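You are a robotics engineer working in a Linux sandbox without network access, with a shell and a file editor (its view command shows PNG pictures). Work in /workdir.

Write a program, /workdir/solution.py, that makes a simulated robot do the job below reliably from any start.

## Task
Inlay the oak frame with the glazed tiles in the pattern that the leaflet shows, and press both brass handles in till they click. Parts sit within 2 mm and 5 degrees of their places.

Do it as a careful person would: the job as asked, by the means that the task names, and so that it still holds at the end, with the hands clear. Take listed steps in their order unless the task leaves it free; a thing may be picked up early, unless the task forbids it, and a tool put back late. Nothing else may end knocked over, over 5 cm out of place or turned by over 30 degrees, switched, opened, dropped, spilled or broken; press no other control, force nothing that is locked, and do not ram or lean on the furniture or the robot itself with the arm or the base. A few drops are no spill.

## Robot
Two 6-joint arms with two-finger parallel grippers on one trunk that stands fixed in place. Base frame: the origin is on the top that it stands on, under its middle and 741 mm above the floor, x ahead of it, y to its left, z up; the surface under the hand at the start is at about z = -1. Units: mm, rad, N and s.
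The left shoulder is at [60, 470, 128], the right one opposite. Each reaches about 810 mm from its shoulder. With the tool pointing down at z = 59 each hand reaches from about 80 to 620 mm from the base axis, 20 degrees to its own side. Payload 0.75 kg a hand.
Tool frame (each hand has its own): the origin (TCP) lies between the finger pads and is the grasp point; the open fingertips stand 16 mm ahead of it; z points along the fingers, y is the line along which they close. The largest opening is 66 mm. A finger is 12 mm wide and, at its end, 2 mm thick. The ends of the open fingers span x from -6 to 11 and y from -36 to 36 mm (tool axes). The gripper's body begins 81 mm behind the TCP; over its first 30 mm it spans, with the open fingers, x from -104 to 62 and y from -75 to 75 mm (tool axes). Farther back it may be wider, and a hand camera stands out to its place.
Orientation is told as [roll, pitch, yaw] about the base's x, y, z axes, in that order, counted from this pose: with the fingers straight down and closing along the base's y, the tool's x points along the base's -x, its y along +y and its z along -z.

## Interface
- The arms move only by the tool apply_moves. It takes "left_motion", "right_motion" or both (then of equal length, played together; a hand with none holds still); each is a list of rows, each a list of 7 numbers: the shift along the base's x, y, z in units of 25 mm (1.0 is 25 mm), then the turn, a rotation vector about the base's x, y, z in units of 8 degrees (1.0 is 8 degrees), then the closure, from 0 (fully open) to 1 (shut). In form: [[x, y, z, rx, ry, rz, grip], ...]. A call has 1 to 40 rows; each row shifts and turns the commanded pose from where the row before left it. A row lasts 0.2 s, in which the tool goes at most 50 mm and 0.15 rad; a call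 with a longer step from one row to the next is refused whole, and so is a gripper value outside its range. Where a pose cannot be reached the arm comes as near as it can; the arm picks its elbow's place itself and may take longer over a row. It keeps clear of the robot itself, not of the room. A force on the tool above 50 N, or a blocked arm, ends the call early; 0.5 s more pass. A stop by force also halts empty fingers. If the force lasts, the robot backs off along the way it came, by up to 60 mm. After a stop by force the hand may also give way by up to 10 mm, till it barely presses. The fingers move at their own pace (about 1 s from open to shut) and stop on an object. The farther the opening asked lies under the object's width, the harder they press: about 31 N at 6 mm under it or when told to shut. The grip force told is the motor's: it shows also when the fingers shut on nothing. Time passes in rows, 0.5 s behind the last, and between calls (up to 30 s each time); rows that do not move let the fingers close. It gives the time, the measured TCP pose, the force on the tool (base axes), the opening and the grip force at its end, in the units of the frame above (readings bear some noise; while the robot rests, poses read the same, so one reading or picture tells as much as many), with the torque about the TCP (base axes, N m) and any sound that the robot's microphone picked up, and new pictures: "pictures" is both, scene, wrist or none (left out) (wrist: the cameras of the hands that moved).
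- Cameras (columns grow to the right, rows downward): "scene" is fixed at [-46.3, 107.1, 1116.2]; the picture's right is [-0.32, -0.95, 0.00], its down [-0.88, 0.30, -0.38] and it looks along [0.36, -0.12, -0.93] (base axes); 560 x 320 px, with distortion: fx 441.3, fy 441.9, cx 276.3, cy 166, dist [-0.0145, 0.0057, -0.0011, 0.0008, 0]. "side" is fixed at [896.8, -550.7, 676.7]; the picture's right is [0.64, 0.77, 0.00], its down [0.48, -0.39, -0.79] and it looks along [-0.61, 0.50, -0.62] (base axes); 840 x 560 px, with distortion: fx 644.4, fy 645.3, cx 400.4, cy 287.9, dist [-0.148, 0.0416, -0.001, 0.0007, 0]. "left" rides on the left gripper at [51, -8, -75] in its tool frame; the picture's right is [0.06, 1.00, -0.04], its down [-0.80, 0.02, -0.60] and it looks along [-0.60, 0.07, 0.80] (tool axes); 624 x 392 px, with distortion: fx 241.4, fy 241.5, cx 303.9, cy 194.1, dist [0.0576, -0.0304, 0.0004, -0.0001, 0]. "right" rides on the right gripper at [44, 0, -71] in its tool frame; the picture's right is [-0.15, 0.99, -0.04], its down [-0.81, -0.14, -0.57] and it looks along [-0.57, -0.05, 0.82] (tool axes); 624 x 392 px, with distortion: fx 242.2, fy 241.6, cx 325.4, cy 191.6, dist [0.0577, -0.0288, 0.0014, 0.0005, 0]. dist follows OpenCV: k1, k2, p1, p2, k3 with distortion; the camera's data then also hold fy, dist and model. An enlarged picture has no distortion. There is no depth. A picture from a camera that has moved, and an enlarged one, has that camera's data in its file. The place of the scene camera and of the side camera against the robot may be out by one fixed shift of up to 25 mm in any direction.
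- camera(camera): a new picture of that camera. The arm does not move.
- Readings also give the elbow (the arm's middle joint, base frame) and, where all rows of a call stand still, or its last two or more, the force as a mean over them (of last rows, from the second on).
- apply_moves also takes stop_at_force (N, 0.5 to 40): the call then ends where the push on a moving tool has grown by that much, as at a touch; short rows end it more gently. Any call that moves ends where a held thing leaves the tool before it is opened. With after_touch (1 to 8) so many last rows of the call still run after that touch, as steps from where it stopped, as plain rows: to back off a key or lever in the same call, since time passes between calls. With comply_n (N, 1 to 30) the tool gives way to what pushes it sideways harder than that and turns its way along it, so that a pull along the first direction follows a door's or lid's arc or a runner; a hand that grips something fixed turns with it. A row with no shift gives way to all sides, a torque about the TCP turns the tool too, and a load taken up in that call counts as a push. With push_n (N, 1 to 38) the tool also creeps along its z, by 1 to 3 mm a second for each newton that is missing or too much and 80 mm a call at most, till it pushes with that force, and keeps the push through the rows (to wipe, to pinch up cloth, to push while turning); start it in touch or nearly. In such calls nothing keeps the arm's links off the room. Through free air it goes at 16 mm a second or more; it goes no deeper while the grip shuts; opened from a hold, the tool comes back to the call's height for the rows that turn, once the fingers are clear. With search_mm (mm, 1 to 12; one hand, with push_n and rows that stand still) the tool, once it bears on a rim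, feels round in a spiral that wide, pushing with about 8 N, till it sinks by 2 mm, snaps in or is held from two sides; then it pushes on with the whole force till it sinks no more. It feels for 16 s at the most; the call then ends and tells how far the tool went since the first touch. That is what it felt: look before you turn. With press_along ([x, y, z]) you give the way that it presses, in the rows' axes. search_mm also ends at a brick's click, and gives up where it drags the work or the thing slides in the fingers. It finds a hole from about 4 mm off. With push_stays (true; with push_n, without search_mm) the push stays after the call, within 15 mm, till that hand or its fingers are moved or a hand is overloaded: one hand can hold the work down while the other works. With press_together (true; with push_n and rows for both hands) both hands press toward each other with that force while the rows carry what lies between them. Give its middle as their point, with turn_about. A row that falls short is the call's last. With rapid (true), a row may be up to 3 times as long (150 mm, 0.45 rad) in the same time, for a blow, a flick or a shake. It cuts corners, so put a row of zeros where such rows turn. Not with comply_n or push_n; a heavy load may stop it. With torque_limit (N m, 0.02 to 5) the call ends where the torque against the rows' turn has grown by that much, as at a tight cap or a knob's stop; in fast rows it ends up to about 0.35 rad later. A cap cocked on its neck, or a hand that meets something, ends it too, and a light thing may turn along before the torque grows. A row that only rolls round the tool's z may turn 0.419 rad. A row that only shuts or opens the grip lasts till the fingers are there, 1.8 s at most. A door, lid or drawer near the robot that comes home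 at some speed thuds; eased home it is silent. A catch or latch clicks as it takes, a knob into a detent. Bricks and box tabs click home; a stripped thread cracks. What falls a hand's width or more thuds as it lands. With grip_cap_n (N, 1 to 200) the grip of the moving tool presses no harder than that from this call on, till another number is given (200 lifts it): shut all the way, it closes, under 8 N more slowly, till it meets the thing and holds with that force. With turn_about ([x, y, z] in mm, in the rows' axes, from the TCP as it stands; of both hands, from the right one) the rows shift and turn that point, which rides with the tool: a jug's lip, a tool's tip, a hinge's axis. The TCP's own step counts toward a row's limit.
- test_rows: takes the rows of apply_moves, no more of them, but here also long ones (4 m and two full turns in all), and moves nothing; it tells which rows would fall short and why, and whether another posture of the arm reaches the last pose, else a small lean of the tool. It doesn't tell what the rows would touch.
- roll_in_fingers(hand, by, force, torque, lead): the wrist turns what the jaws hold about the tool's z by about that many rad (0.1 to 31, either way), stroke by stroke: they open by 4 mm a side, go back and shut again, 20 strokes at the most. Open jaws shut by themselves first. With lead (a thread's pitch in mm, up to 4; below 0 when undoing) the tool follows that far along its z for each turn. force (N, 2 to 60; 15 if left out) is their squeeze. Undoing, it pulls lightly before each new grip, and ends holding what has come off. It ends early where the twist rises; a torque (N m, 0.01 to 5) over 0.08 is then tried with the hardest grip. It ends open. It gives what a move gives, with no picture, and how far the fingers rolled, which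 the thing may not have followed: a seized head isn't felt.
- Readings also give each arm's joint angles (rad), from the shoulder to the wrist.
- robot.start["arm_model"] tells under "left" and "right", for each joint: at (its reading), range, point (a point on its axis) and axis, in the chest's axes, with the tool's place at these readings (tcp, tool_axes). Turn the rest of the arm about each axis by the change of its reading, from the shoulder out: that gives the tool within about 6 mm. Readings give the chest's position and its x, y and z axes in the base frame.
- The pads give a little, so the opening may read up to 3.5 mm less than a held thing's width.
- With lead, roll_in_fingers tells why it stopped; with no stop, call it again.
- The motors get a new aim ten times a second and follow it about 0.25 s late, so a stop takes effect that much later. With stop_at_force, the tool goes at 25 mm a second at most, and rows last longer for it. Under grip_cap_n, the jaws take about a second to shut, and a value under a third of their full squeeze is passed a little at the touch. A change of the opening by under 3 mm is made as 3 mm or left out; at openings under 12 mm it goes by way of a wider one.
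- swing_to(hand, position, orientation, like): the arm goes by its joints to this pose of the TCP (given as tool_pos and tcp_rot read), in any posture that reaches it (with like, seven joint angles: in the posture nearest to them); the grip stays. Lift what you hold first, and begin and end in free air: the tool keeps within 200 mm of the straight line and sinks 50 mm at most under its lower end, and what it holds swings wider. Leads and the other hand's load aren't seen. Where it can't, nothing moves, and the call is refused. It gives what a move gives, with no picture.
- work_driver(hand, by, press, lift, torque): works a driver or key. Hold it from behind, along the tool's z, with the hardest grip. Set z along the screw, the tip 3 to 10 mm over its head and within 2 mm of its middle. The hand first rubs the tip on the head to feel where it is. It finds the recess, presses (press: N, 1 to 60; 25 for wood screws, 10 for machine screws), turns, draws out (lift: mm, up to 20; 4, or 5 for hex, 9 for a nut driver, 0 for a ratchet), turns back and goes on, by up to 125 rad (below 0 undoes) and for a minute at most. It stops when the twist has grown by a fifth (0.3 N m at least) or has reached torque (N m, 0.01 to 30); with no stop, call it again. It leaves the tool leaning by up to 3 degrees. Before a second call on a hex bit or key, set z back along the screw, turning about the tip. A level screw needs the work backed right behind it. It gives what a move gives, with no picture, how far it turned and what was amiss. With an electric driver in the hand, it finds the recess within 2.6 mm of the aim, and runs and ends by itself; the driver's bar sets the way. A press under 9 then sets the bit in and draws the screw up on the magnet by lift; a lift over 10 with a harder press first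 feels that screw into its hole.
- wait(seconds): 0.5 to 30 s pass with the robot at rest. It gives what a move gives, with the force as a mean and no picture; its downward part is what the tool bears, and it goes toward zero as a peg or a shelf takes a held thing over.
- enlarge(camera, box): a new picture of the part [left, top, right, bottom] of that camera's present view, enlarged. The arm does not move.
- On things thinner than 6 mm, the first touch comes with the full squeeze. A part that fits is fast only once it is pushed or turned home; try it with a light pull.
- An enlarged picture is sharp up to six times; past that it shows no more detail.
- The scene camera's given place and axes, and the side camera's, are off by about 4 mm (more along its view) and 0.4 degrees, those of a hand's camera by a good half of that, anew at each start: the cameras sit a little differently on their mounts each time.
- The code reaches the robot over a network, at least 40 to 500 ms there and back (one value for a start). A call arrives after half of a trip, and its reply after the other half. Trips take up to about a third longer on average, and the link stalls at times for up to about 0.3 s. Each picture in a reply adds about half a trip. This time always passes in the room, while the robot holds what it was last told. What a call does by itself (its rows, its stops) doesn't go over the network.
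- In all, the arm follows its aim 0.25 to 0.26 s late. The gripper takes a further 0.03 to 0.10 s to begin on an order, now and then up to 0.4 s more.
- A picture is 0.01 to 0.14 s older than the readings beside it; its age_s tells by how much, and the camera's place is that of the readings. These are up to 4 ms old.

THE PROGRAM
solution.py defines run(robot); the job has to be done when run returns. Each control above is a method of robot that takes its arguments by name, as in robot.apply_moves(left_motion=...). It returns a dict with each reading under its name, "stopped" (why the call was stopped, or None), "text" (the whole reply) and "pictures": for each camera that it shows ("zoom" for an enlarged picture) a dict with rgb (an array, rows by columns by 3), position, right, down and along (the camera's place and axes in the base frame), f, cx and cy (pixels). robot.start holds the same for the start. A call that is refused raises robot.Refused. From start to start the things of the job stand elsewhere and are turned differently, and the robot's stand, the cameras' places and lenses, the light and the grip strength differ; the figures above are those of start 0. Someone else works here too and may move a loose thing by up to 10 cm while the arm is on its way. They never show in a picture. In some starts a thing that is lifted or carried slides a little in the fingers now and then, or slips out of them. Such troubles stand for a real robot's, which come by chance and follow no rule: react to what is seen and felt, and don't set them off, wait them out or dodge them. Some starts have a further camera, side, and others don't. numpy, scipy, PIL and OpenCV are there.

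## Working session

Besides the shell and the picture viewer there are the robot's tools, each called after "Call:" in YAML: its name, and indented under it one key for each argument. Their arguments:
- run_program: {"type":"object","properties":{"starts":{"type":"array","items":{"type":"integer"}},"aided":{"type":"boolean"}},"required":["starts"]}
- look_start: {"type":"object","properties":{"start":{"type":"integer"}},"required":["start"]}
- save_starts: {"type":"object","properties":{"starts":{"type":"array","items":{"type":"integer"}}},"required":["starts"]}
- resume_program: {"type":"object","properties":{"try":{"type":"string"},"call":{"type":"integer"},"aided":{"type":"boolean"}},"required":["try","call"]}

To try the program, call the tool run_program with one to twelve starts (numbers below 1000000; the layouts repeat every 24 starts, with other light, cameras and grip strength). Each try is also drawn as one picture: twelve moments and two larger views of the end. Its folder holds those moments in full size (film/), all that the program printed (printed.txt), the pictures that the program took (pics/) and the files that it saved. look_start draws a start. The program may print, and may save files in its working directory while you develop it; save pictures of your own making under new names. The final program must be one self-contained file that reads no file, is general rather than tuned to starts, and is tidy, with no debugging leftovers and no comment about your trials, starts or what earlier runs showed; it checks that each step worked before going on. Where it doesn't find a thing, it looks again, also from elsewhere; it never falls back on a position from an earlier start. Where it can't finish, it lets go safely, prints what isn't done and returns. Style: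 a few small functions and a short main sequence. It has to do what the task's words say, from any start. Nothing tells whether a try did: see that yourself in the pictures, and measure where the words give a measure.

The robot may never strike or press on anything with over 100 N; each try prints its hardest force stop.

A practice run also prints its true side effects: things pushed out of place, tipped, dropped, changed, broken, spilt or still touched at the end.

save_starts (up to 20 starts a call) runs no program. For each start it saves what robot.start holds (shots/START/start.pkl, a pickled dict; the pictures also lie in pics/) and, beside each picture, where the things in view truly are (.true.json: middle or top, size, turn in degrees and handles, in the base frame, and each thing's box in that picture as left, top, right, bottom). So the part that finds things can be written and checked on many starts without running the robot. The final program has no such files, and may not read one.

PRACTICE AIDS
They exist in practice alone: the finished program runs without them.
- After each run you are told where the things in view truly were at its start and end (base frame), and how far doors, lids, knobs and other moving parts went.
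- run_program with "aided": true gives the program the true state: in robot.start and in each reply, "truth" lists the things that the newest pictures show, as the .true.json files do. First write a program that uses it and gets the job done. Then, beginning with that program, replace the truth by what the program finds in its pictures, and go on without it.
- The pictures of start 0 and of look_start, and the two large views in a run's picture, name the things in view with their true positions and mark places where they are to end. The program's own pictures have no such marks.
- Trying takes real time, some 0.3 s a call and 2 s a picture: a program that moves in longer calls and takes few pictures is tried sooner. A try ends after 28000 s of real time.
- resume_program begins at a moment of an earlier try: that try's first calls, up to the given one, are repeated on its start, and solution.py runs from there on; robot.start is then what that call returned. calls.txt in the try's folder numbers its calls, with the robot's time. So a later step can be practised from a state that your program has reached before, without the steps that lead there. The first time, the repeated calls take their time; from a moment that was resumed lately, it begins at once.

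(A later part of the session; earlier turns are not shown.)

Call:
run_program:
  starts: [72,73,75,77,80,81,85,91]

```text
start 72: the program ran to its end; ended at 1731 s after 1324 calls; force stops 0; side effects: none; picture: runs/020_start72/film.png
truly, at the start (base frame, mm): red square tile middle [490.0, -364.0, 17.0], turned -142.0 degrees; red square tile middle [261.0, 276.0, 17.0], turned -76.0 degrees; yellow square tile middle [521.0, 435.0, 17.0], turned -16.0 degrees; yellow square tile middle [275.0, 429.0, 17.0], turned 138.0 degrees; teal square tile middle [218.0, -390.0, 17.0], turned 144.0 degrees; teal square tile middle [353.0, -154.0, 17.0], turned 78.0 degrees; teal square tile middle [324.0, -320.0, 17.0], turned 164.0 degrees; teal square tile middle [376.0, 334.0, 17.0], turned -32.0 degrees; white large triangle tile middle [339.0, -253.0, 17.0], turned 167.0 degrees; white large triangle tile middle [350.0, 485.0, 17.0], turned -16.0 degrees; white large triangle tile middle [340.0, 271.0, 17.0], turned 165.0 degrees; white large triangle tile middle [193.0, 411.0, 5.0], turned 87.0 degrees; yellow large triangle tile middle [422.0, -457.0, 5.0], turned 129.0 degrees; yellow large triangle tile middle [342.0, -380.0, 17.0], turned -44.0 degrees; red small triangle tile middle [418.0, -148.0, 17.0], turned 117.0 degrees; red small triangle tile middle [478.0, 390.0, 17.0], turned 17.0 degrees
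truly, at the end (base frame, mm): red square tile middle [315.0, 0.0, 27.0], turned -137.0 degrees; red square tile middle [319.0, 76.0, 27.0], turned -47.0 degrees; yellow square tile middle [278.0, 40.0, 27.0], turned -47.0 degrees; yellow square tile middle [355.0, 36.0, 27.0], turned 133.0 degrees; teal square tile middle [276.0, -36.0, 27.0], turned -137.0 degrees; teal square tile middle [282.0, 115.0, 27.0], turned 43.0 degrees; teal square tile middle [353.0, -40.0, 27.0], turned -137.0 degrees; teal square tile middle [357.0, 112.0, 27.0], turned -47.0 degrees; white large triangle tile middle [257.0, 2.0, 27.0], turned -92.0 degrees; white large triangle tile middle [261.0, 78.0, 27.0], turned -92.0 degrees; white large triangle tile middle [373.0, -2.0, 27.0], turned 88.0 degrees; white large triangle tile middle [377.0, 73.0, 27.0], turned 88.0 degrees; yellow large triangle tile middle [314.0, -58.0, 27.0], turned -2.0 degrees; yellow large triangle tile middle [320.0, 134.0, 27.0], turned 178.0 degrees; red small triangle tile middle [372.0, -61.0, 27.0], turned 87.0 degrees; red small triangle tile middle [379.0, 133.0, 27.0], turned 177.0 degrees

start 73: the program ran to its end; ended at 1155 s after 1172 calls; force stops 0; side effects: none; picture: runs/020_start73/film.png
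truly, at the start (base frame, mm): red square tile middle [347.0, 411.0, 14.0], turned -57.0 degrees; red square tile middle [544.0, -459.0, 9.0], turned -15.0 degrees; yellow square tile middle [420.0, -386.0, 14.0], turned -63.0 degrees; yellow square tile middle [252.0, -332.0, 14.0], turned 98.0 degrees; teal square tile middle [382.0, -220.0, 14.0], turned -140.0 degrees; teal square tile middle [192.0, 339.0, 9.0], turned -9.0 degrees; teal square tile middle [339.0, 320.0, 14.0], turned -153.0 degrees; teal square tile middle [451.0, 399.0, 14.0], turned -133.0 degrees; white large triangle tile middle [557.0, -350.0, 2.0], turned 60.0 degrees; white large triangle tile middle [483.0, 292.0, 14.0], turned 59.0 degrees; white large triangle tile middle [154.0, -326.0, 2.0], turned -155.0 degrees; white large triangle tile middle [377.0, 192.0, 14.0], turned -38.0 degrees; yellow large triangle tile middle [455.0, -532.0, 2.0], turned -155.0 degrees; yellow large triangle tile middle [277.0, 413.0, 14.0], turned 100.0 degrees; red small triangle tile middle [441.0, -248.0, 14.0], turned -44.0 degrees; red small triangle tile middle [455.0, 304.0, 14.0], turned -64.0 degrees
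truly, at the end (base frame, mm): red square tile middle [328.0, 27.0, 24.0], turned -44.0 degrees; red square tile middle [329.0, -50.0, 24.0], turned 46.0 degrees; yellow square tile middle [367.0, -10.0, 24.0], turned -43.0 degrees; yellow square tile middle [291.0, -12.0, 24.0], turned 136.0 degrees; teal square tile middle [293.0, -88.0, 24.0], turned -134.0 degrees; teal square tile middle [289.0, 64.0, 24.0], turned 136.0 degrees; teal square tile middle [365.0, 65.0, 24.0], turned -134.0 degrees; teal square tile middle [369.0, -86.0, 24.0], turned -44.0 degrees; white large triangle tile middle [388.0, -48.0, 24.0], turned 91.0 degrees; white large triangle tile middle [386.0, 27.0, 24.0], turned 91.0 degrees; white large triangle tile middle [271.0, -52.0, 24.0], turned -89.0 degrees; white large triangle tile middle [270.0, 26.0, 24.0], turned -89.0 degrees; yellow large triangle tile middle [331.0, -108.0, 24.0], turned 2.0 degrees; yellow large triangle tile middle [327.0, 84.0, 24.0], turned -179.0 degrees; red small triangle tile middle [390.0, -107.0, 24.0], turned 91.0 degrees; red small triangle tile middle [386.0, 87.0, 24.0], turned -179.0 degrees

start 75: the program ran to its end; ended at 1664 s after 1439 calls; force stops 0; side effects: none; picture: runs/020_start75/film.png
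truly, at the start (base frame, mm): red square tile middle [302.0, 233.0, 14.0], turned -58.0 degrees; red square tile middle [507.0, -370.0, 14.0], turned 145.0 degrees; yellow square tile middle [371.0, -369.0, 14.0], turned 29.0 degrees; yellow square tile middle [358.0, -268.0, 14.0], turned 145.0 degrees; teal square tile middle [258.0, -414.0, 14.0], turned 20.0 degrees; teal square tile middle [149.0, 274.0, 9.0], turned -50.0 degrees; teal square tile middle [168.0, 144.0, 11.0], turned 115.0 degrees; teal square tile middle [350.0, 329.0, 14.0], turned -32.0 degrees; white large triangle tile middle [399.0, -460.0, 14.0], turned -84.0 degrees; white large triangle tile middle [382.0, 135.0, 14.0], turned -86.0 degrees; white large triangle tile middle [246.0, -500.0, 14.0], turned 162.0 degrees; white large triangle tile middle [217.0, 198.0, 14.0], turned 52.0 degrees; yellow large triangle tile middle [491.0, -455.0, 14.0], turned -25.0 degrees; yellow large triangle tile middle [438.0, 253.0, 14.0], turned 106.0 degrees; red small triangle tile middle [452.0, -204.0, 14.0], turned 81.0 degrees; red small triangle tile middle [449.0, 345.0, 14.0], turned 2.0 degrees
truly, at the end (base frame, mm): red square tile middle [298.0, -27.0, 24.0], turned -42.0 degrees; red square tile middle [303.0, -103.0, 24.0], turned 138.0 degrees; yellow square tile middle [263.0, -67.0, 24.0], turned 48.0 degrees; yellow square tile middle [338.0, -64.0, 24.0], turned 138.0 degrees; teal square tile middle [266.0, -143.0, 24.0], turned 48.0 degrees; teal square tile middle [333.0, 13.0, 24.0], turned 48.0 degrees; teal square tile middle [258.0, 8.0, 24.0], turned 138.0 degrees; teal square tile middle [342.0, -139.0, 24.0], turned 138.0 degrees; white large triangle tile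 middle [245.0, -106.0, 24.0], turned -87.0 degrees; white large triangle tile middle [241.0, -31.0, 24.0], turned -87.0 degrees; white large triangle tile middle [360.0, -100.0, 24.0], turned 94.0 degrees; white large triangle tile middle [355.0, -24.0, 24.0], turned 93.0 degrees; yellow large triangle tile middle [306.0, -161.0, 24.0], turned 3.0 degrees; yellow large triangle tile middle [295.0, 30.0, 24.0], turned -177.0 degrees; red small triangle tile middle [365.0, -159.0, 24.0], turned 93.0 degrees; red small triangle tile middle [235.0, 28.0, 24.0], turned -87.0 degrees

start 77: the program ran to its end; ended at 262 s after 188 calls; force stops 0; side effects: none; picture: runs/020_start77/film.png
truly, at the start (base frame, mm): red square tile middle [322.0, 430.0, 18.0], turned 96.0 degrees; red square tile middle [374.0, -428.0, 18.0], turned -2.0 degrees; yellow square tile middle [419.0, 398.0, 18.0], turned 151.0 degrees; yellow square tile middle [358.0, -190.0, 18.0], turned -162.0 degrees; teal square tile middle [246.0, -317.0, 18.0], turned 103.0 degrees; teal square tile middle [174.0, 236.0, 13.0], turned -63.0 degrees; teal square tile middle [237.0, 234.0, 18.0], turned -177.0 degrees; teal square tile middle [479.0, -269.0, 18.0], turned -33.0 degrees; white large triangle tile middle [317.0, 225.0, 18.0], turned 89.0 degrees; white large triangle tile middle [479.0, -401.0, 18.0], turned 102.0 degrees; white large triangle tile middle [306.0, -426.0, 18.0], turned -38.0 degrees; white large triangle tile middle [438.0, 307.0, 18.0], turned 41.0 degrees; yellow large triangle tile middle [230.0, 425.0, 18.0], turned -6.0 degrees; yellow large triangle tile middle [355.0, -300.0, 18.0], turned -150.0 degrees; red small triangle tile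 middle [498.0, -138.0, 18.0], turned 170.0 degrees; red small triangle tile middle [450.0, 464.0, 18.0], turned 84.0 degrees
truly, at the end (base frame, mm): red square tile middle [322.0, 430.0, 18.0], turned 96.0 degrees; red square tile middle [374.0, -428.0, 18.0], turned -2.0 degrees; yellow square tile middle [419.0, 398.0, 18.0], turned 151.0 degrees; yellow square tile middle [358.0, -190.0, 18.0], turned -162.0 degrees; teal square tile middle [246.0, -317.0, 18.0], turned 103.0 degrees; teal square tile middle [174.0, 236.0, 13.0], turned -63.0 degrees; teal square tile middle [237.0, 234.0, 18.0], turned -177.0 degrees; teal square tile middle [479.0, -269.0, 18.0], turned -33.0 degrees; white large triangle tile middle [317.0, 225.0, 18.0], turned 89.0 degrees; white large triangle tile middle [479.0, -401.0, 18.0], turned 102.0 degrees; white large triangle tile middle [306.0, -426.0, 18.0], turned -38.0 degrees; white large triangle tile middle [438.0, 307.0, 18.0], turned 41.0 degrees; yellow large triangle tile middle [230.0, 425.0, 18.0], turned -6.0 degrees; yellow large triangle tile middle [355.0, -300.0, 18.0], turned -150.0 degrees; red small triangle tile middle [498.0, -138.0, 18.0], turned 170.0 degrees; red small triangle tile middle [450.0, 464.0, 18.0], turned 84.0 degrees

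start 80: the program ran to its end; ended at 1250 s after 1163 calls; force stops 0; side effects: none; picture: runs/020_start80/film.png
truly, at the start (base frame, mm): red square tile middle [306.0, -329.0, 11.0], turned -125.0 degrees; red square tile middle [491.0, -483.0, -1.0], turned 120.0 degrees; yellow square tile middle [239.0, 245.0, 11.0], turned 151.0 degrees; yellow square tile middle [332.0, 448.0, 11.0], turned -97.0 degrees; teal square tile middle [224.0, -242.0, 11.0], turned -53.0 degrees; teal square tile middle [183.0, 346.0, -1.0], turned 150.0 degrees; teal square tile middle [366.0, -161.0, 11.0], turned -174.0 degrees; teal square tile middle [431.0, 435.0, 11.0], turned -157.0 degrees; white large triangle tile middle [515.0, -290.0, -1.0], turned 120.0 degrees; white large triangle tile middle [516.0, 336.0, 11.0], turned -69.0 degrees; white large triangle tile middle [217.0, -343.0, 11.0], turned -129.0 degrees; white large triangle tile middle [372.0, 231.0, 11.0], turned -151.0 degrees; yellow large triangle tile middle [393.0, -369.0, 11.0], turned 64.0 degrees; yellow large triangle tile middle [253.0, 417.0, 11.0], turned -100.0 degrees; red small triangle tile middle [431.0, -158.0, 11.0], turned 124.0 degrees; red small triangle tile middle [521.0, 415.0, 11.0], turned -151.0 degrees
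truly, at the end (base frame, mm): red square tile middle [315.0, 73.0, 21.0], turned -139.0 degrees; red square tile middle [312.0, -4.0, 21.0], turned 132.0 degrees; yellow square tile middle [276.0, 36.0, 21.0], turned -138.0 degrees; yellow square tile middle [351.0, 31.0, 21.0], turned -138.0 degrees; teal square tile middle [346.0, -44.0, 21.0], turned -138.0 degrees; teal square tile middle [280.0, 112.0, 21.0], turned 42.0 degrees; teal square tile middle [271.0, -40.0, 21.0], turned -137.0 degrees; teal square tile middle [355.0, 108.0, 21.0], turned 132.0 degrees; white large triangle tile middle [374.0, 68.0, 21.0], turned 87.0 degrees; white large triangle tile middle [254.0, -1.0, 21.0], turned -93.0 degrees; white large triangle tile middle [369.0, -6.0, 21.0], turned 87.0 degrees; white large triangle tile middle [258.0, 75.0, 21.0], turned -93.0 degrees; yellow large triangle tile middle [308.0, -63.0, 21.0], turned -3.0 degrees; yellow large triangle tile middle [319.0, 129.0, 21.0], turned 177.0 degrees; red small triangle tile middle [249.0, -59.0, 21.0], turned -4.0 degrees; red small triangle tile middle [260.0, 134.0, 21.0], turned -92.0 degrees

start 81: the program ran to its end; ended at 1352 s after 1143 calls; force stops 0; side effects: none; picture: runs/020_start81/film.png
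truly, at the start (base frame, mm): red square tile middle [507.0, -429.0, 4.0], turned -45.0 degrees; red square tile middle [216.0, 459.0, 16.0], turned -133.0 degrees; yellow square tile middle [471.0, -250.0, 16.0], turned -86.0 degrees; yellow square tile middle [266.0, -334.0, 16.0], turned -164.0 degrees; teal square tile middle [307.0, -153.0, 16.0], turned -86.0 degrees; teal square tile middle [223.0, 296.0, 16.0], turned -144.0 degrees; teal square tile middle [347.0, 464.0, 16.0], turned -108.0 degrees; teal square tile middle [308.0, 365.0, 16.0], turned -1.0 degrees; white large triangle tile middle [401.0, -269.0, 16.0], turned 93.0 degrees; white large triangle tile middle [316.0, 261.0, 16.0], turned 42.0 degrees; white large triangle tile middle [119.0, -292.0, 4.0], turned -14.0 degrees; white large triangle tile middle [51.0, 334.0, 4.0], turned -24.0 degrees; yellow large triangle tile middle [345.0, -343.0, 16.0], turned 32.0 degrees; yellow large triangle tile middle [416.0, 390.0, 16.0], turned 105.0 degrees; red small triangle tile middle [405.0, -137.0, 16.0], turned 85.0 degrees; red small triangle tile middle [154.0, 251.0, 13.0], turned -94.0 degrees
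truly, at the end (base frame, mm): red square tile middle [292.0, 24.0, 26.0], turned -44.0 degrees; red square tile middle [290.0, 101.0, 26.0], turned 137.0 degrees; yellow square tile middle [253.0, 61.0, 26.0], turned -43.0 degrees; yellow square tile middle [330.0, 64.0, 26.0], turned -133.0 degrees; teal square tile middle [256.0, -14.0, 26.0], turned -43.0 degrees; teal square tile middle [251.0, 136.0, 26.0], turned -133.0 degrees; teal square tile middle [327.0, 140.0, 26.0], turned -133.0 degrees; teal square tile middle [332.0, -12.0, 26.0], turned -43.0 degrees; white large triangle tile middle [235.0, 23.0, 26.0], turned -88.0 degrees; white large triangle tile middle [232.0, 99.0, 26.0], turned -89.0 degrees; white large triangle tile middle [351.0, 26.0, 26.0], turned 92.0 degrees; white large triangle tile middle [348.0, 102.0, 26.0], turned 92.0 degrees; yellow large triangle tile middle [295.0, -33.0, 26.0], turned 1.0 degrees; yellow large triangle tile middle [289.0, 158.0, 26.0], turned -178.0 degrees; red small triangle tile middle [236.0, -36.0, 26.0], turned 2.0 degrees; red small triangle tile middle [230.0, 158.0, 26.0], turned -88.0 degrees

start 85: the program ran to its end; ended at 3034 s after 1820 calls; force stops 0; side effects: none; picture: runs/020_start85/film.png
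truly, at the start (base frame, mm): red square tile middle [208.0, 277.0, 18.0], turned -170.0 degrees; red square tile middle [357.0, 438.0, 18.0], turned -77.0 degrees; yellow square tile middle [335.0, 536.0, 15.0], turned 18.0 degrees; yellow square tile middle [261.0, -365.0, 18.0], turned -130.0 degrees; teal square tile middle [343.0, -134.0, 18.0], turned 13.0 degrees; teal square tile middle [189.0, 363.0, 15.0], turned 19.0 degrees; teal square tile middle [375.0, -246.0, 18.0], turned -117.0 degrees; teal square tile middle [360.0, -326.0, 18.0], turned -147.0 degrees; white large triangle tile middle [496.0, -433.0, 6.0], turned -147.0 degrees; white large triangle tile middle [487.0, 384.0, 18.0], turned -125.0 degrees; white large triangle tile middle [108.0, -167.0, 6.0], turned -84.0 degrees; white large triangle tile middle [238.0, 484.0, 18.0], turned 177.0 degrees; yellow large triangle tile middle [532.0, -248.0, 9.0], turned -136.0 degrees; yellow large triangle tile middle [355.0, 271.0, 18.0], turned -83.0 degrees; red small triangle tile middle [403.0, -109.0, 18.0], turned 33.0 degrees; red small triangle tile middle [389.0, 370.0, 18.0], turned -161.0 degrees
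truly, at the end (base frame, mm): red square tile middle [325.0, 114.0, 28.0], turned 135.0 degrees; red square tile middle [323.0, 39.0, 28.0], turned -45.0 degrees; yellow square tile middle [285.0, 77.0, 28.0], turned -45.0 degrees; yellow square tile middle [362.0, 76.0, 28.0], turned -135.0 degrees; teal square tile middle [287.0, 1.0, 28.0], turned -45.0 degrees; teal square tile middle [286.0, 153.0, 28.0], turned -45.0 degrees; teal square tile middle [362.0, 1.0, 28.0], turned -135.0 degrees; teal square tile middle [362.0, 153.0, 28.0], turned 45.0 degrees; white large triangle tile middle [266.0, 39.0, 28.0], turned -90.0 degrees; white large triangle tile middle [382.0, 114.0, 28.0], turned 90.0 degrees; white large triangle tile middle [382.0, 38.0, 28.0], turned 90.0 degrees; white large triangle tile middle [266.0, 115.0, 28.0], turned -90.0 degrees; yellow large triangle tile middle [324.0, -20.0, 28.0], turned 1.0 degrees; yellow large triangle tile middle [325.0, 172.0, 28.0], turned -180.0 degrees; red small triangle tile middle [264.0, -20.0, 28.0], turned 0.0 degrees; red small triangle tile middle [265.0, 173.0, 28.0], turned -90.0 degrees

start 91: the program ran to its end; ended at 267 s after 188 calls; force stops 0; side effects: none; picture: runs/020_start91/film.png
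truly, at the start (base frame, mm): red square tile middle [467.0, -464.0, 5.0], turned 56.0 degrees; red square tile middle [525.0, -256.0, -2.0], turned 87.0 degrees; yellow square tile middle [249.0, -236.0, 10.0], turned -128.0 degrees; yellow square tile middle [328.0, -184.0, 10.0], turned -47.0 degrees; teal square tile middle [373.0, 431.0, 10.0], turned 0.0 degrees; teal square tile middle [252.0, 423.0, 10.0], turned -57.0 degrees; teal square tile middle [215.0, 212.0, 10.0], turned -80.0 degrees; teal square tile middle [399.0, 299.0, 10.0], turned -106.0 degrees; white large triangle tile middle [357.0, 251.0, 10.0], turned 40.0 degrees; white large triangle tile middle [462.0, 445.0, 10.0], turned 180.0 degrees; white large triangle tile middle [72.0, -310.0, -2.0], turned -18.0 degrees; white large triangle tile middle [174.0, 361.0, -2.0], turned 12.0 degrees; yellow large triangle tile middle [352.0, -281.0, 10.0], turned -36.0 degrees; yellow large triangle tile middle [391.0, -391.0, 10.0], turned 0.0 degrees; red small triangle tile middle [461.0, -170.0, 10.0], turned -93.0 degrees; red small triangle tile middle [489.0, 380.0, 10.0], turned -143.0 degrees
truly, at the end (base frame, mm): red square tile middle [467.0, -464.0, 5.0], turned 56.0 degrees; red square tile middle [525.0, -256.0, -2.0], turned 87.0 degrees; yellow square tile middle [249.0, -236.0, 10.0], turned -128.0 degrees; yellow square tile middle [328.0, -184.0, 10.0], turned -47.0 degrees; teal square tile middle [373.0, 431.0, 10.0], turned 0.0 degrees; teal square tile middle [252.0, 423.0, 10.0], turned -57.0 degrees; teal square tile middle [215.0, 212.0, 10.0], turned -80.0 degrees; teal square tile middle [399.0, 299.0, 10.0], turned -106.0 degrees; white large triangle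 tile middle [357.0, 251.0, 10.0], turned 40.0 degrees; white large triangle tile middle [462.0, 445.0, 10.0], turned 180.0 degrees; white large triangle tile middle [72.0, -310.0, -2.0], turned -18.0 degrees; white large triangle tile middle [174.0, 361.0, -2.0], turned 12.0 degrees; yellow large triangle tile middle [352.0, -281.0, 10.0], turned -36.0 degrees; yellow large triangle tile middle [391.0, -391.0, 10.0], turned 0.0 degrees; red small triangle tile middle [461.0, -170.0, 10.0], turned -93.0 degrees; red small triangle tile middle [489.0, 380.0, 10.0], turned -143.0 degrees
```

```bash
cd /workdir && ls && wc -l src/* && ls tries 2>/dev/null | tail -12
```

```text
build.py
calls.py
dev.py
ed.py
exp
lg.sh
lr.sh
mk.sh
mont.py
pics
runs
sh.py
shots
solution.py
src
start0
tmp
   74 src/00_head.py
  212 src/10_shapes.py
  249 src/20_vision.py
  193 src/30_arm.py
   74 src/40_calib.py
  240 src/50_bench.py
  120 src/60_plan.py
  160 src/70_job.py
  284 src/80_errand.py
 1606 total
```

```bash
cd /workdir && cat lg.sh lr.sh; ls -d */020* 2>/dev/null
```

```text
#!/bin/bash
# usage: lg.sh run [grep pattern]
grep -E "${2:-.}" /workdir/runs/$1*/printed.txt | tr -s ' ' | sed 's/\[ /[/g; s/ \]/]/g' | grep -v '^ *$'
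#!/bin/bash
# usage: lr.sh run lo hi [pattern] [width]
./lg.sh $1 "${4:-.}" | awk -F'[][]' -v lo=$2 -v hi=$3 '$2>=lo && $2<=hi' | sed 's/\. / /g; s/\.\]/]/g; s/-0 /0 /g' | cut -c1-${5:-150}
runs/020_start72
runs/020_start73
runs/020_start75
runs/020_start77
runs/020_start80
runs/020_start81
runs/020_start85
runs/020_start91
```

```bash
cd /workdir && cat src/00_head.py src/10_shapes.py
```

```text
"""Inlay the oak frame with the glazed tiles and press both brass handles in.

Lengths are in mm, angles in rad, poses are 4 x 4 matrices in the base frame.
"""
from collections import namedtuple
from itertools import chain, islice, product

import cv2
import numpy as np
from scipy.optimize import least_squares
from scipy.spatial import ConvexHull
from scipy.spatial.transform import Rotation

X, Y, Z = np.eye(3)
DEG = np.pi / 180
inv, norm = np.linalg.inv, np.linalg.norm


class Trouble(Exception):
    """A step did not work out."""


# ---------------------------------------------------------------- poses

def pose(shift=(0, 0, 0), turn=(0, 0, 0)):
    """Pose from a shift and a rotation vector."""
    result = np.eye(4)
    result[:3, :3] = cv2.Rodrigues(np.array(turn, float))[0]
    result[:3, 3] = shift
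    return result


def turned(turn):
    return pose(turn=turn)


def yawed(degrees):
    return turned(degrees * DEG * Z)


def carry(by, points):
    return np.asarray(points, float) @ by[:3, :3].T + by[:3, 3]


def moved(start, change):
    """The pose shifted by change[:3] and turned about its own origin by change[3:]."""
    result = turned(change[3:]) @ start
    result[:3, 3] = start[:3, 3] + change[:3]
    return result


def between(start, end):
    """The change, as `moved` takes it, that leads from one pose to the other."""
    turn = Rotation.from_matrix(end[:3, :3] @ start[:3, :3].T).as_rotvec()
    return np.concatenate([end[:3, 3] - start[:3, 3], turn])


def raised(start, height):
    return pose(height * Z) @ start


def heading(vector):
    return np.arctan2(vector[1], vector[0])


def unit(vectors):
    return vectors / np.maximum(norm(vectors, axis=-1, keepdims=True), 1e-9)


def grid(*axes):
    return np.array(list(product(*axes)), float)


DOWN = turned(np.pi * Y)
# ---------------------------------------------------------------- the kit's shapes

PITCH = 76.0                                    # diagonal of a square pocket
INNER, OUTER = (113.1, 75.2), (147.0, 88.7)     # half sizes of the frame's rim
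RIM, BOARD = 8.9, 9.1                           # rim over the frame's floor, floor over the mat
HOLE = (133.0, 35.0)
RIB = np.array([(-0.9, 0), (-0.9, 3.1), (0, 4.6), (0.9, 3.1), (0.9, 0)])     # cross section
THICK = 13.0                                    # of a tile
TUBE, BAR, PIN = 4.35, 28.2, 8.0                # a handle's radius, bar over collars, pin length
TIP = np.array([3.3, 0.0, 16])                  # middle of the fingertips in the tool frame


def line(start, end, spacing=3.0, margin=2.0):
    """Samples of a straight edge: rows of point and direction."""
    start, end = np.array(start, float), np.array(end, float)
    length, way = norm(end - start), unit(end - start)
    steps = np.linspace(margin, length - margin, max(2, int(length / spacing)))
    return np.c_[start + np.outer(steps, way), np.tile(way, (len(steps), 1))]


def ring(centre, radius, count=16):
    """Samples of a level circle."""
    angles = np.linspace(0, 2 * np.pi, count, endpoint=False)
    spokes = np.c_[np.cos(angles), np.sin(angles), 0 * angles]
    return np.c_[centre + radius * spokes, np.cross(Z, spokes)]


def sides(outline):
    """Start, end and outward normal of each side of an anticlockwise outline."""
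    points = np.c_[outline, np.zeros(len(outline))]
    return [(a, b, np.cross(unit(b - a), Z)) for a, b in zip(points, np.roll(points, -1, 0))]


def rectangle(half):
    return np.array([(1, 1), (-1, 1), (-1, -1), (1, -1)]) * np.array(half, float)


def pinches(spots, depth=0.0):
    """Tool poses, widths and costs of grasps that come down each spot's z, `depth` past it, and close along its y."""
    grasps = [(at @ turned(lean * DEG * Y) @ yawed(flip) @ DOWN @ pose(depth * Z - TIP), width, cost + (lean / 15) ** 2)
              for (at, width, cost), lean, flip in product(spots, range(-32, 33, 8), (0, 180))]
    return map(np.array, zip(*grasps))


class Shape:
    """A body made of convex pieces, each given by its corners."""
    twins = [yawed(0), yawed(180)]      # turns that leave it as it was
    attitudes = [np.eye(4)], []         # how it lies as a rule, and how else it may
    sides = []

    def __init__(self, *pieces):
        self.pieces, self.corners = pieces, np.vstack(pieces)
        self.middle = self.corners.mean(0)
        self.planes = [np.unique(ConvexHull(piece).equations.round(5), axis=0).T for piece in pieces]

    def tipped(self, degrees):
        """Its attitudes when tipped up so far on each of its sides."""
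        return [turned(degrees * DEG * np.cross(Z, out)) for _, _, out in self.sides]

    def distance(self, points):
        return np.min([(points @ planes[:3] + planes[3]).max(-1) for planes in self.planes], axis=0)

    def hides(self, points, eye):
        """Which of the points the body keeps from the eye."""
        hidden = False
        for planes in self.planes:
            outside, nearing = points @ planes[:3] + planes[3] - 0.4, unit(points - eye) @ planes[:3] + 1e-9
            enter = np.where(nearing > 0, outside / nearing, 3).max(1)
            hidden |= enter < np.where(nearing < 0, outside / nearing, 999).min(1)
        return hidden


class Prism(Shape):
    """An upright body on an anticlockwise outline, maybe on a foot and with a bevel round its top."""

    def __init__(self, outline, bottom, top, spacing=3.0, foot=0.0, bevel=0.0):
        super().__init__(np.array([(*corner, height) for corner in outline for height in (bottom, top)]))
        self.sides, self.bottom, self.top = sides(outline), bottom, top
        self.core = np.array([0.6 * top * Z + share * a for a, _, _ in self.sides for share in np.linspace(0.15, 0.78, 8)])
        low, high = bottom + foot, top - bevel
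        self.rims = []                  # for each side: upper edge, lower edge, both as one double edge
        for a, b, out in self.sides:
            rim = np.pad(line(a - out * bevel / 2, b - out * bevel / 2, spacing, 2.5), ((0, 0), (0, 1)))
            self.rims.append([rim + (0, 0, z, 0, 0, 0, drop) for z, drop in ((high, 0), (low, 0), (high, low - high))])

    def edges(self, eye):
        """Samples of the edges seen from the eye. A side that looks narrow gives a double edge."""
        facing = [(eye - a) @ out / norm(eye) for a, _, out in self.sides]
        result = [np.zeros((0, 7))]
        for index, (upper, lower, double) in enumerate(self.rims):
            if facing[index] > 0:
                result += [upper, lower] if facing[index] > 0.45 else [double]
            else:
                result += [upper] * int(eye[2] > self.top) + [lower] * int(eye[2] < self.bottom)
            if facing[index] * facing[index - 1] < 0:
                corner = self.sides[index][0] - unit(self.sides[index][0])
                heights = np.linspace(self.bottom + 4, self.top - 2, int(8 - 8 * unit(eye)[2] ** 2))
                result.append([*corner, *Z, 0] + np.outer(heights, np.eye(7)[2]))
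        return np.vstack(result)


class TileShape(Prism):
    """A tile; its origin is on its underside, midway between the places where it is gripped.

    A triangle has its long side along x and its right angle toward +y.
    """
    depth = 6.2                         # how far the fingertips reach down its sides
    play = 0.4, 0.4, 0.4, 0.15 * DEG, 0.15 * DEG, 0.4 * DEG         # doubt about its pose in the fingers

    def __init__(self, name, width, turns):
        tall = width + 1.2              # a triangle's height with its cut corner
        triangle = np.array([(tall, 0), (0, tall), (-tall, 0)]) - (0, width / 2)
        super().__init__(rectangle([width / 2] * 2) if turns == 4 else triangle, 0, THICK, width / 20, 2.2, 0.4)
        self.name, self.twins = name, [yawed(yaw) for yaw in range(0, 360, 360 // turns)]
        leaning = [turned(35 * DEG * yawed(yaw)[:3, 0]) for yaw in range(0, 360 // turns, 45)]
        self.attitudes = [np.eye(4)], leaning + self.tipped(90)
        spots = [(raised(twin, THICK - self.depth), width, 0) for twin in self.twins[:2]]
        for a, b, out in self.sides:
            at = np.eye(4)
            at[:3] = np.c_[unit(a - b), Z, -out, self.middle + ((a - self.middle) @ out - 11) * out]
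            spots.append((at, THICK, 0))
        self.grasps, self.widths, self.costs = pinches(spots)


class HandleShape(Shape):
    """A handle; its origin is midway between the collars' undersides, x runs along the bar, z up."""
    name, depth, play = "handle", 7.0, np.repeat([1.0, 1.5 * DEG], 3)
    attitudes = [turned(95 * DEG * X)], [turned(roll * DEG * X) for roll in (0, 25, 50, 72, 120)]

    def __init__(self):
        tube = (-TUBE, TUBE)
        super().__init__(grid((-34, 34), tube, tube) + BAR * Z,
                         *[grid(tube, tube, (-PIN, BAR)) + x * X for x in (-35, 35)])
        bend = np.linspace(0.1, 1.47, 6)
        half = np.vstack([line((0, 0, BAR), (24, 0, BAR), 2.4, 1.2), line((35, 0, 6), (35, 0, 17), 2, 1),
                          [(24 + 11 * np.sin(a), 0, 17 + 11 * np.cos(a), np.cos(a), 0, -np.sin(a)) for a in bend],
                          line((35, 0, -1), (35, 0, -5.5), 1, 0)])
        self.spine = np.vstack([half, half * (-1, 1, 1, -1, 1, 1)])
        self.radii = np.where(self.spine[:, 2:3] > 0, TUBE, 2.95)
        self.discs = [(np.array((x, 0, z)), ring((x, 0, z), radius, count), face) for x in (-35, 35)
                      for z, radius, count, face in ((0, 6.5, 14, -1), (3, 6.5, 14, 1), (-PIN, 1.7, 5, -1))]
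        self.corners = np.vstack([self.edges(1000 * way)[::2, :3] for way in (Y, Z, Y - Z, -Y - Z)])
        self.core = self.spine[self.spine[:, 2] > 0, :3]
        spots = [(pose((x, 0, BAR), roll * DEG * X), abs(x) / 7) for x in (0, -14, 14) for roll in range(-144, 145, 16)]
        spots += [(pose((x, 0, 10.3), 90 * DEG * Y) @ turned((side + roll) * DEG * X), 6 + abs(roll) / 4)
                  for x, side, roll in product((-35, 35), (-90, 90), (-16, 0, 16))]
        self.grasps, self.widths, self.costs = pinches([(at, 2 * TUBE, cost) for at, cost in spots], self.depth)

    def edges(self, eye):
        aside = self.radii * unit(np.cross(self.spine[:, 3:], eye - self.spine[:, :3]))
        result = [self.spine + side * np.c_[aside, 0 * aside] for side in (-1, 1)]
        for centre, rim, face in self.discs:
            sight = eye - centre
            result.append(rim[((rim[:, :3] - centre) @ sight > 0) != (face * sight[2] > 0)])
        result, spine = np.vstack(result), self.spine[:, :3] - eye
        passing = (spine ** 2).sum(1) - (unit(result[:, :3] - eye) @ spine.T) ** 2
        return result[(passing > 0.7 * self.radii.T ** 2).all(1)]


class FrameShape(Shape):
    """The frame; its origin is the middle of its floor, x runs along its length."""

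    def __init__(self):
        inner, outer = sides(rectangle(INNER)), sides(rectangle(OUTER))
        super().__init__(Prism(rectangle(INNER), -BOARD, 0).corners,
                         *[np.array([corner + z * Z for corner in (*within[:2], *without[:2]) for z in (-BOARD, RIM)])
                           for within, without in zip(inner, outer)])
        self.rim = np.vstack([ring((x, y, RIM), 3.35) for x, y in rectangle(HOLE)]
                             + [line(a + RIM * Z, b + RIM * Z) for a, b, _ in inner + outer])
        self.ribs = [(line(a, b, 5, 6), out) for centre in grid((-1, 0, 1), (-0.5, 0.5))
                     for a, b, out in sides(PITCH * (centre + [(0.5, 0), (0, 0.5), (-0.5, 0), (0, -0.5)]))]
        self.core = grid((-123, 123), range(-80, 81, 10), [RIM])

    def edges(self, eye):
        ribs = []
        for rib, out in self.ribs:
            across = RIB @ (1, (rib[0, :3] - eye) @ out / eye[2])
            ribs += [rib + [*(side * out + height * Z), 0, 0, 0] for side, height in RIB[[across.argmin(), across.argmax()]]]
        ribs = np.vstack(ribs)
        sight = eye - ribs[:, :3]
        at_rim = ribs[:, :2] + sight[:, :2] * (RIM - ribs[:, 2:3]) / sight[:, 2:]
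        return np.vstack([self.rim, ribs[(abs(at_rim) + 1 < INNER).all(1)]])


FRAME, HANDLE = FrameShape(), HandleShape()
SQUARE = TileShape("square", 50, 4)
LARGE = TileShape("large triangle", 32.4, 1)
SMALL = TileShape("small triangle", 21.4, 1)
STRIP = Prism(rectangle((48, 11)), 0, 7.6)      # a handle's wooden holder
MAT = Prism(rectangle((450, 150)), -12, 0, 8)
TABLE = Shape(grid((-2000, 2000), (-2000, 2000), (-500, MAT.bottom)))
LEAFLET = Prism(rectangle((210.5, 150)) + (0, 150), -0.1, 0, 8)
EASEL = Shape(grid((-212, 212), (0, 302), (-200, 0)))       # the leaflet with what is behind it
TRUNK = Shape(*[grid((-140, 163), (y - 103, y + 103), (-20, 80)) for y in (-470, 470)],
              *[Prism(ring((x, y, 0), radius, 8)[:, :2], -20, top).corners for x, y, radius, top in [
                  (0, 0, 60, 75), (0, 0, 30, 250), (60, -470, 78, 200), (60, 470, 78, 200)]])


def facing(x, y, way, z=0):
    return pose((x, y, z), (heading(way) - np.pi / 2) * Z)


SIGNS = list(product((-1, 1), (-1, 1)))
STEPS = [       # the leaflet's steps in their order: colour, shape and places in the frame
    ("red", SQUARE, [facing(38 * x, 0, (1, 1)) for x in (-1, 1)]),
    ("yellow", SQUARE, [facing(0, 38 * y, (1, 1)) for y in (-1, 1)]),
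    ("teal", SQUARE, [facing(76 * x, 38 * y, (1, 1)) for x, y in SIGNS]),
    ("white", LARGE, [facing(38 * x, 58 * y, (0, -y)) for x, y in SIGNS]),
    ("yellow", LARGE, [facing(96 * x, 0, (-x, 0)) for x in (-1, 1)]),
    ("red", SMALL, [facing(103.8 * x, 65.8 * y, (x, y)) for x, y in SIGNS]),
    ("brass", HANDLE, [facing(HOLE[0] * x, 0, (x, 0), RIM) for x in (-1, 1)]),
]
```

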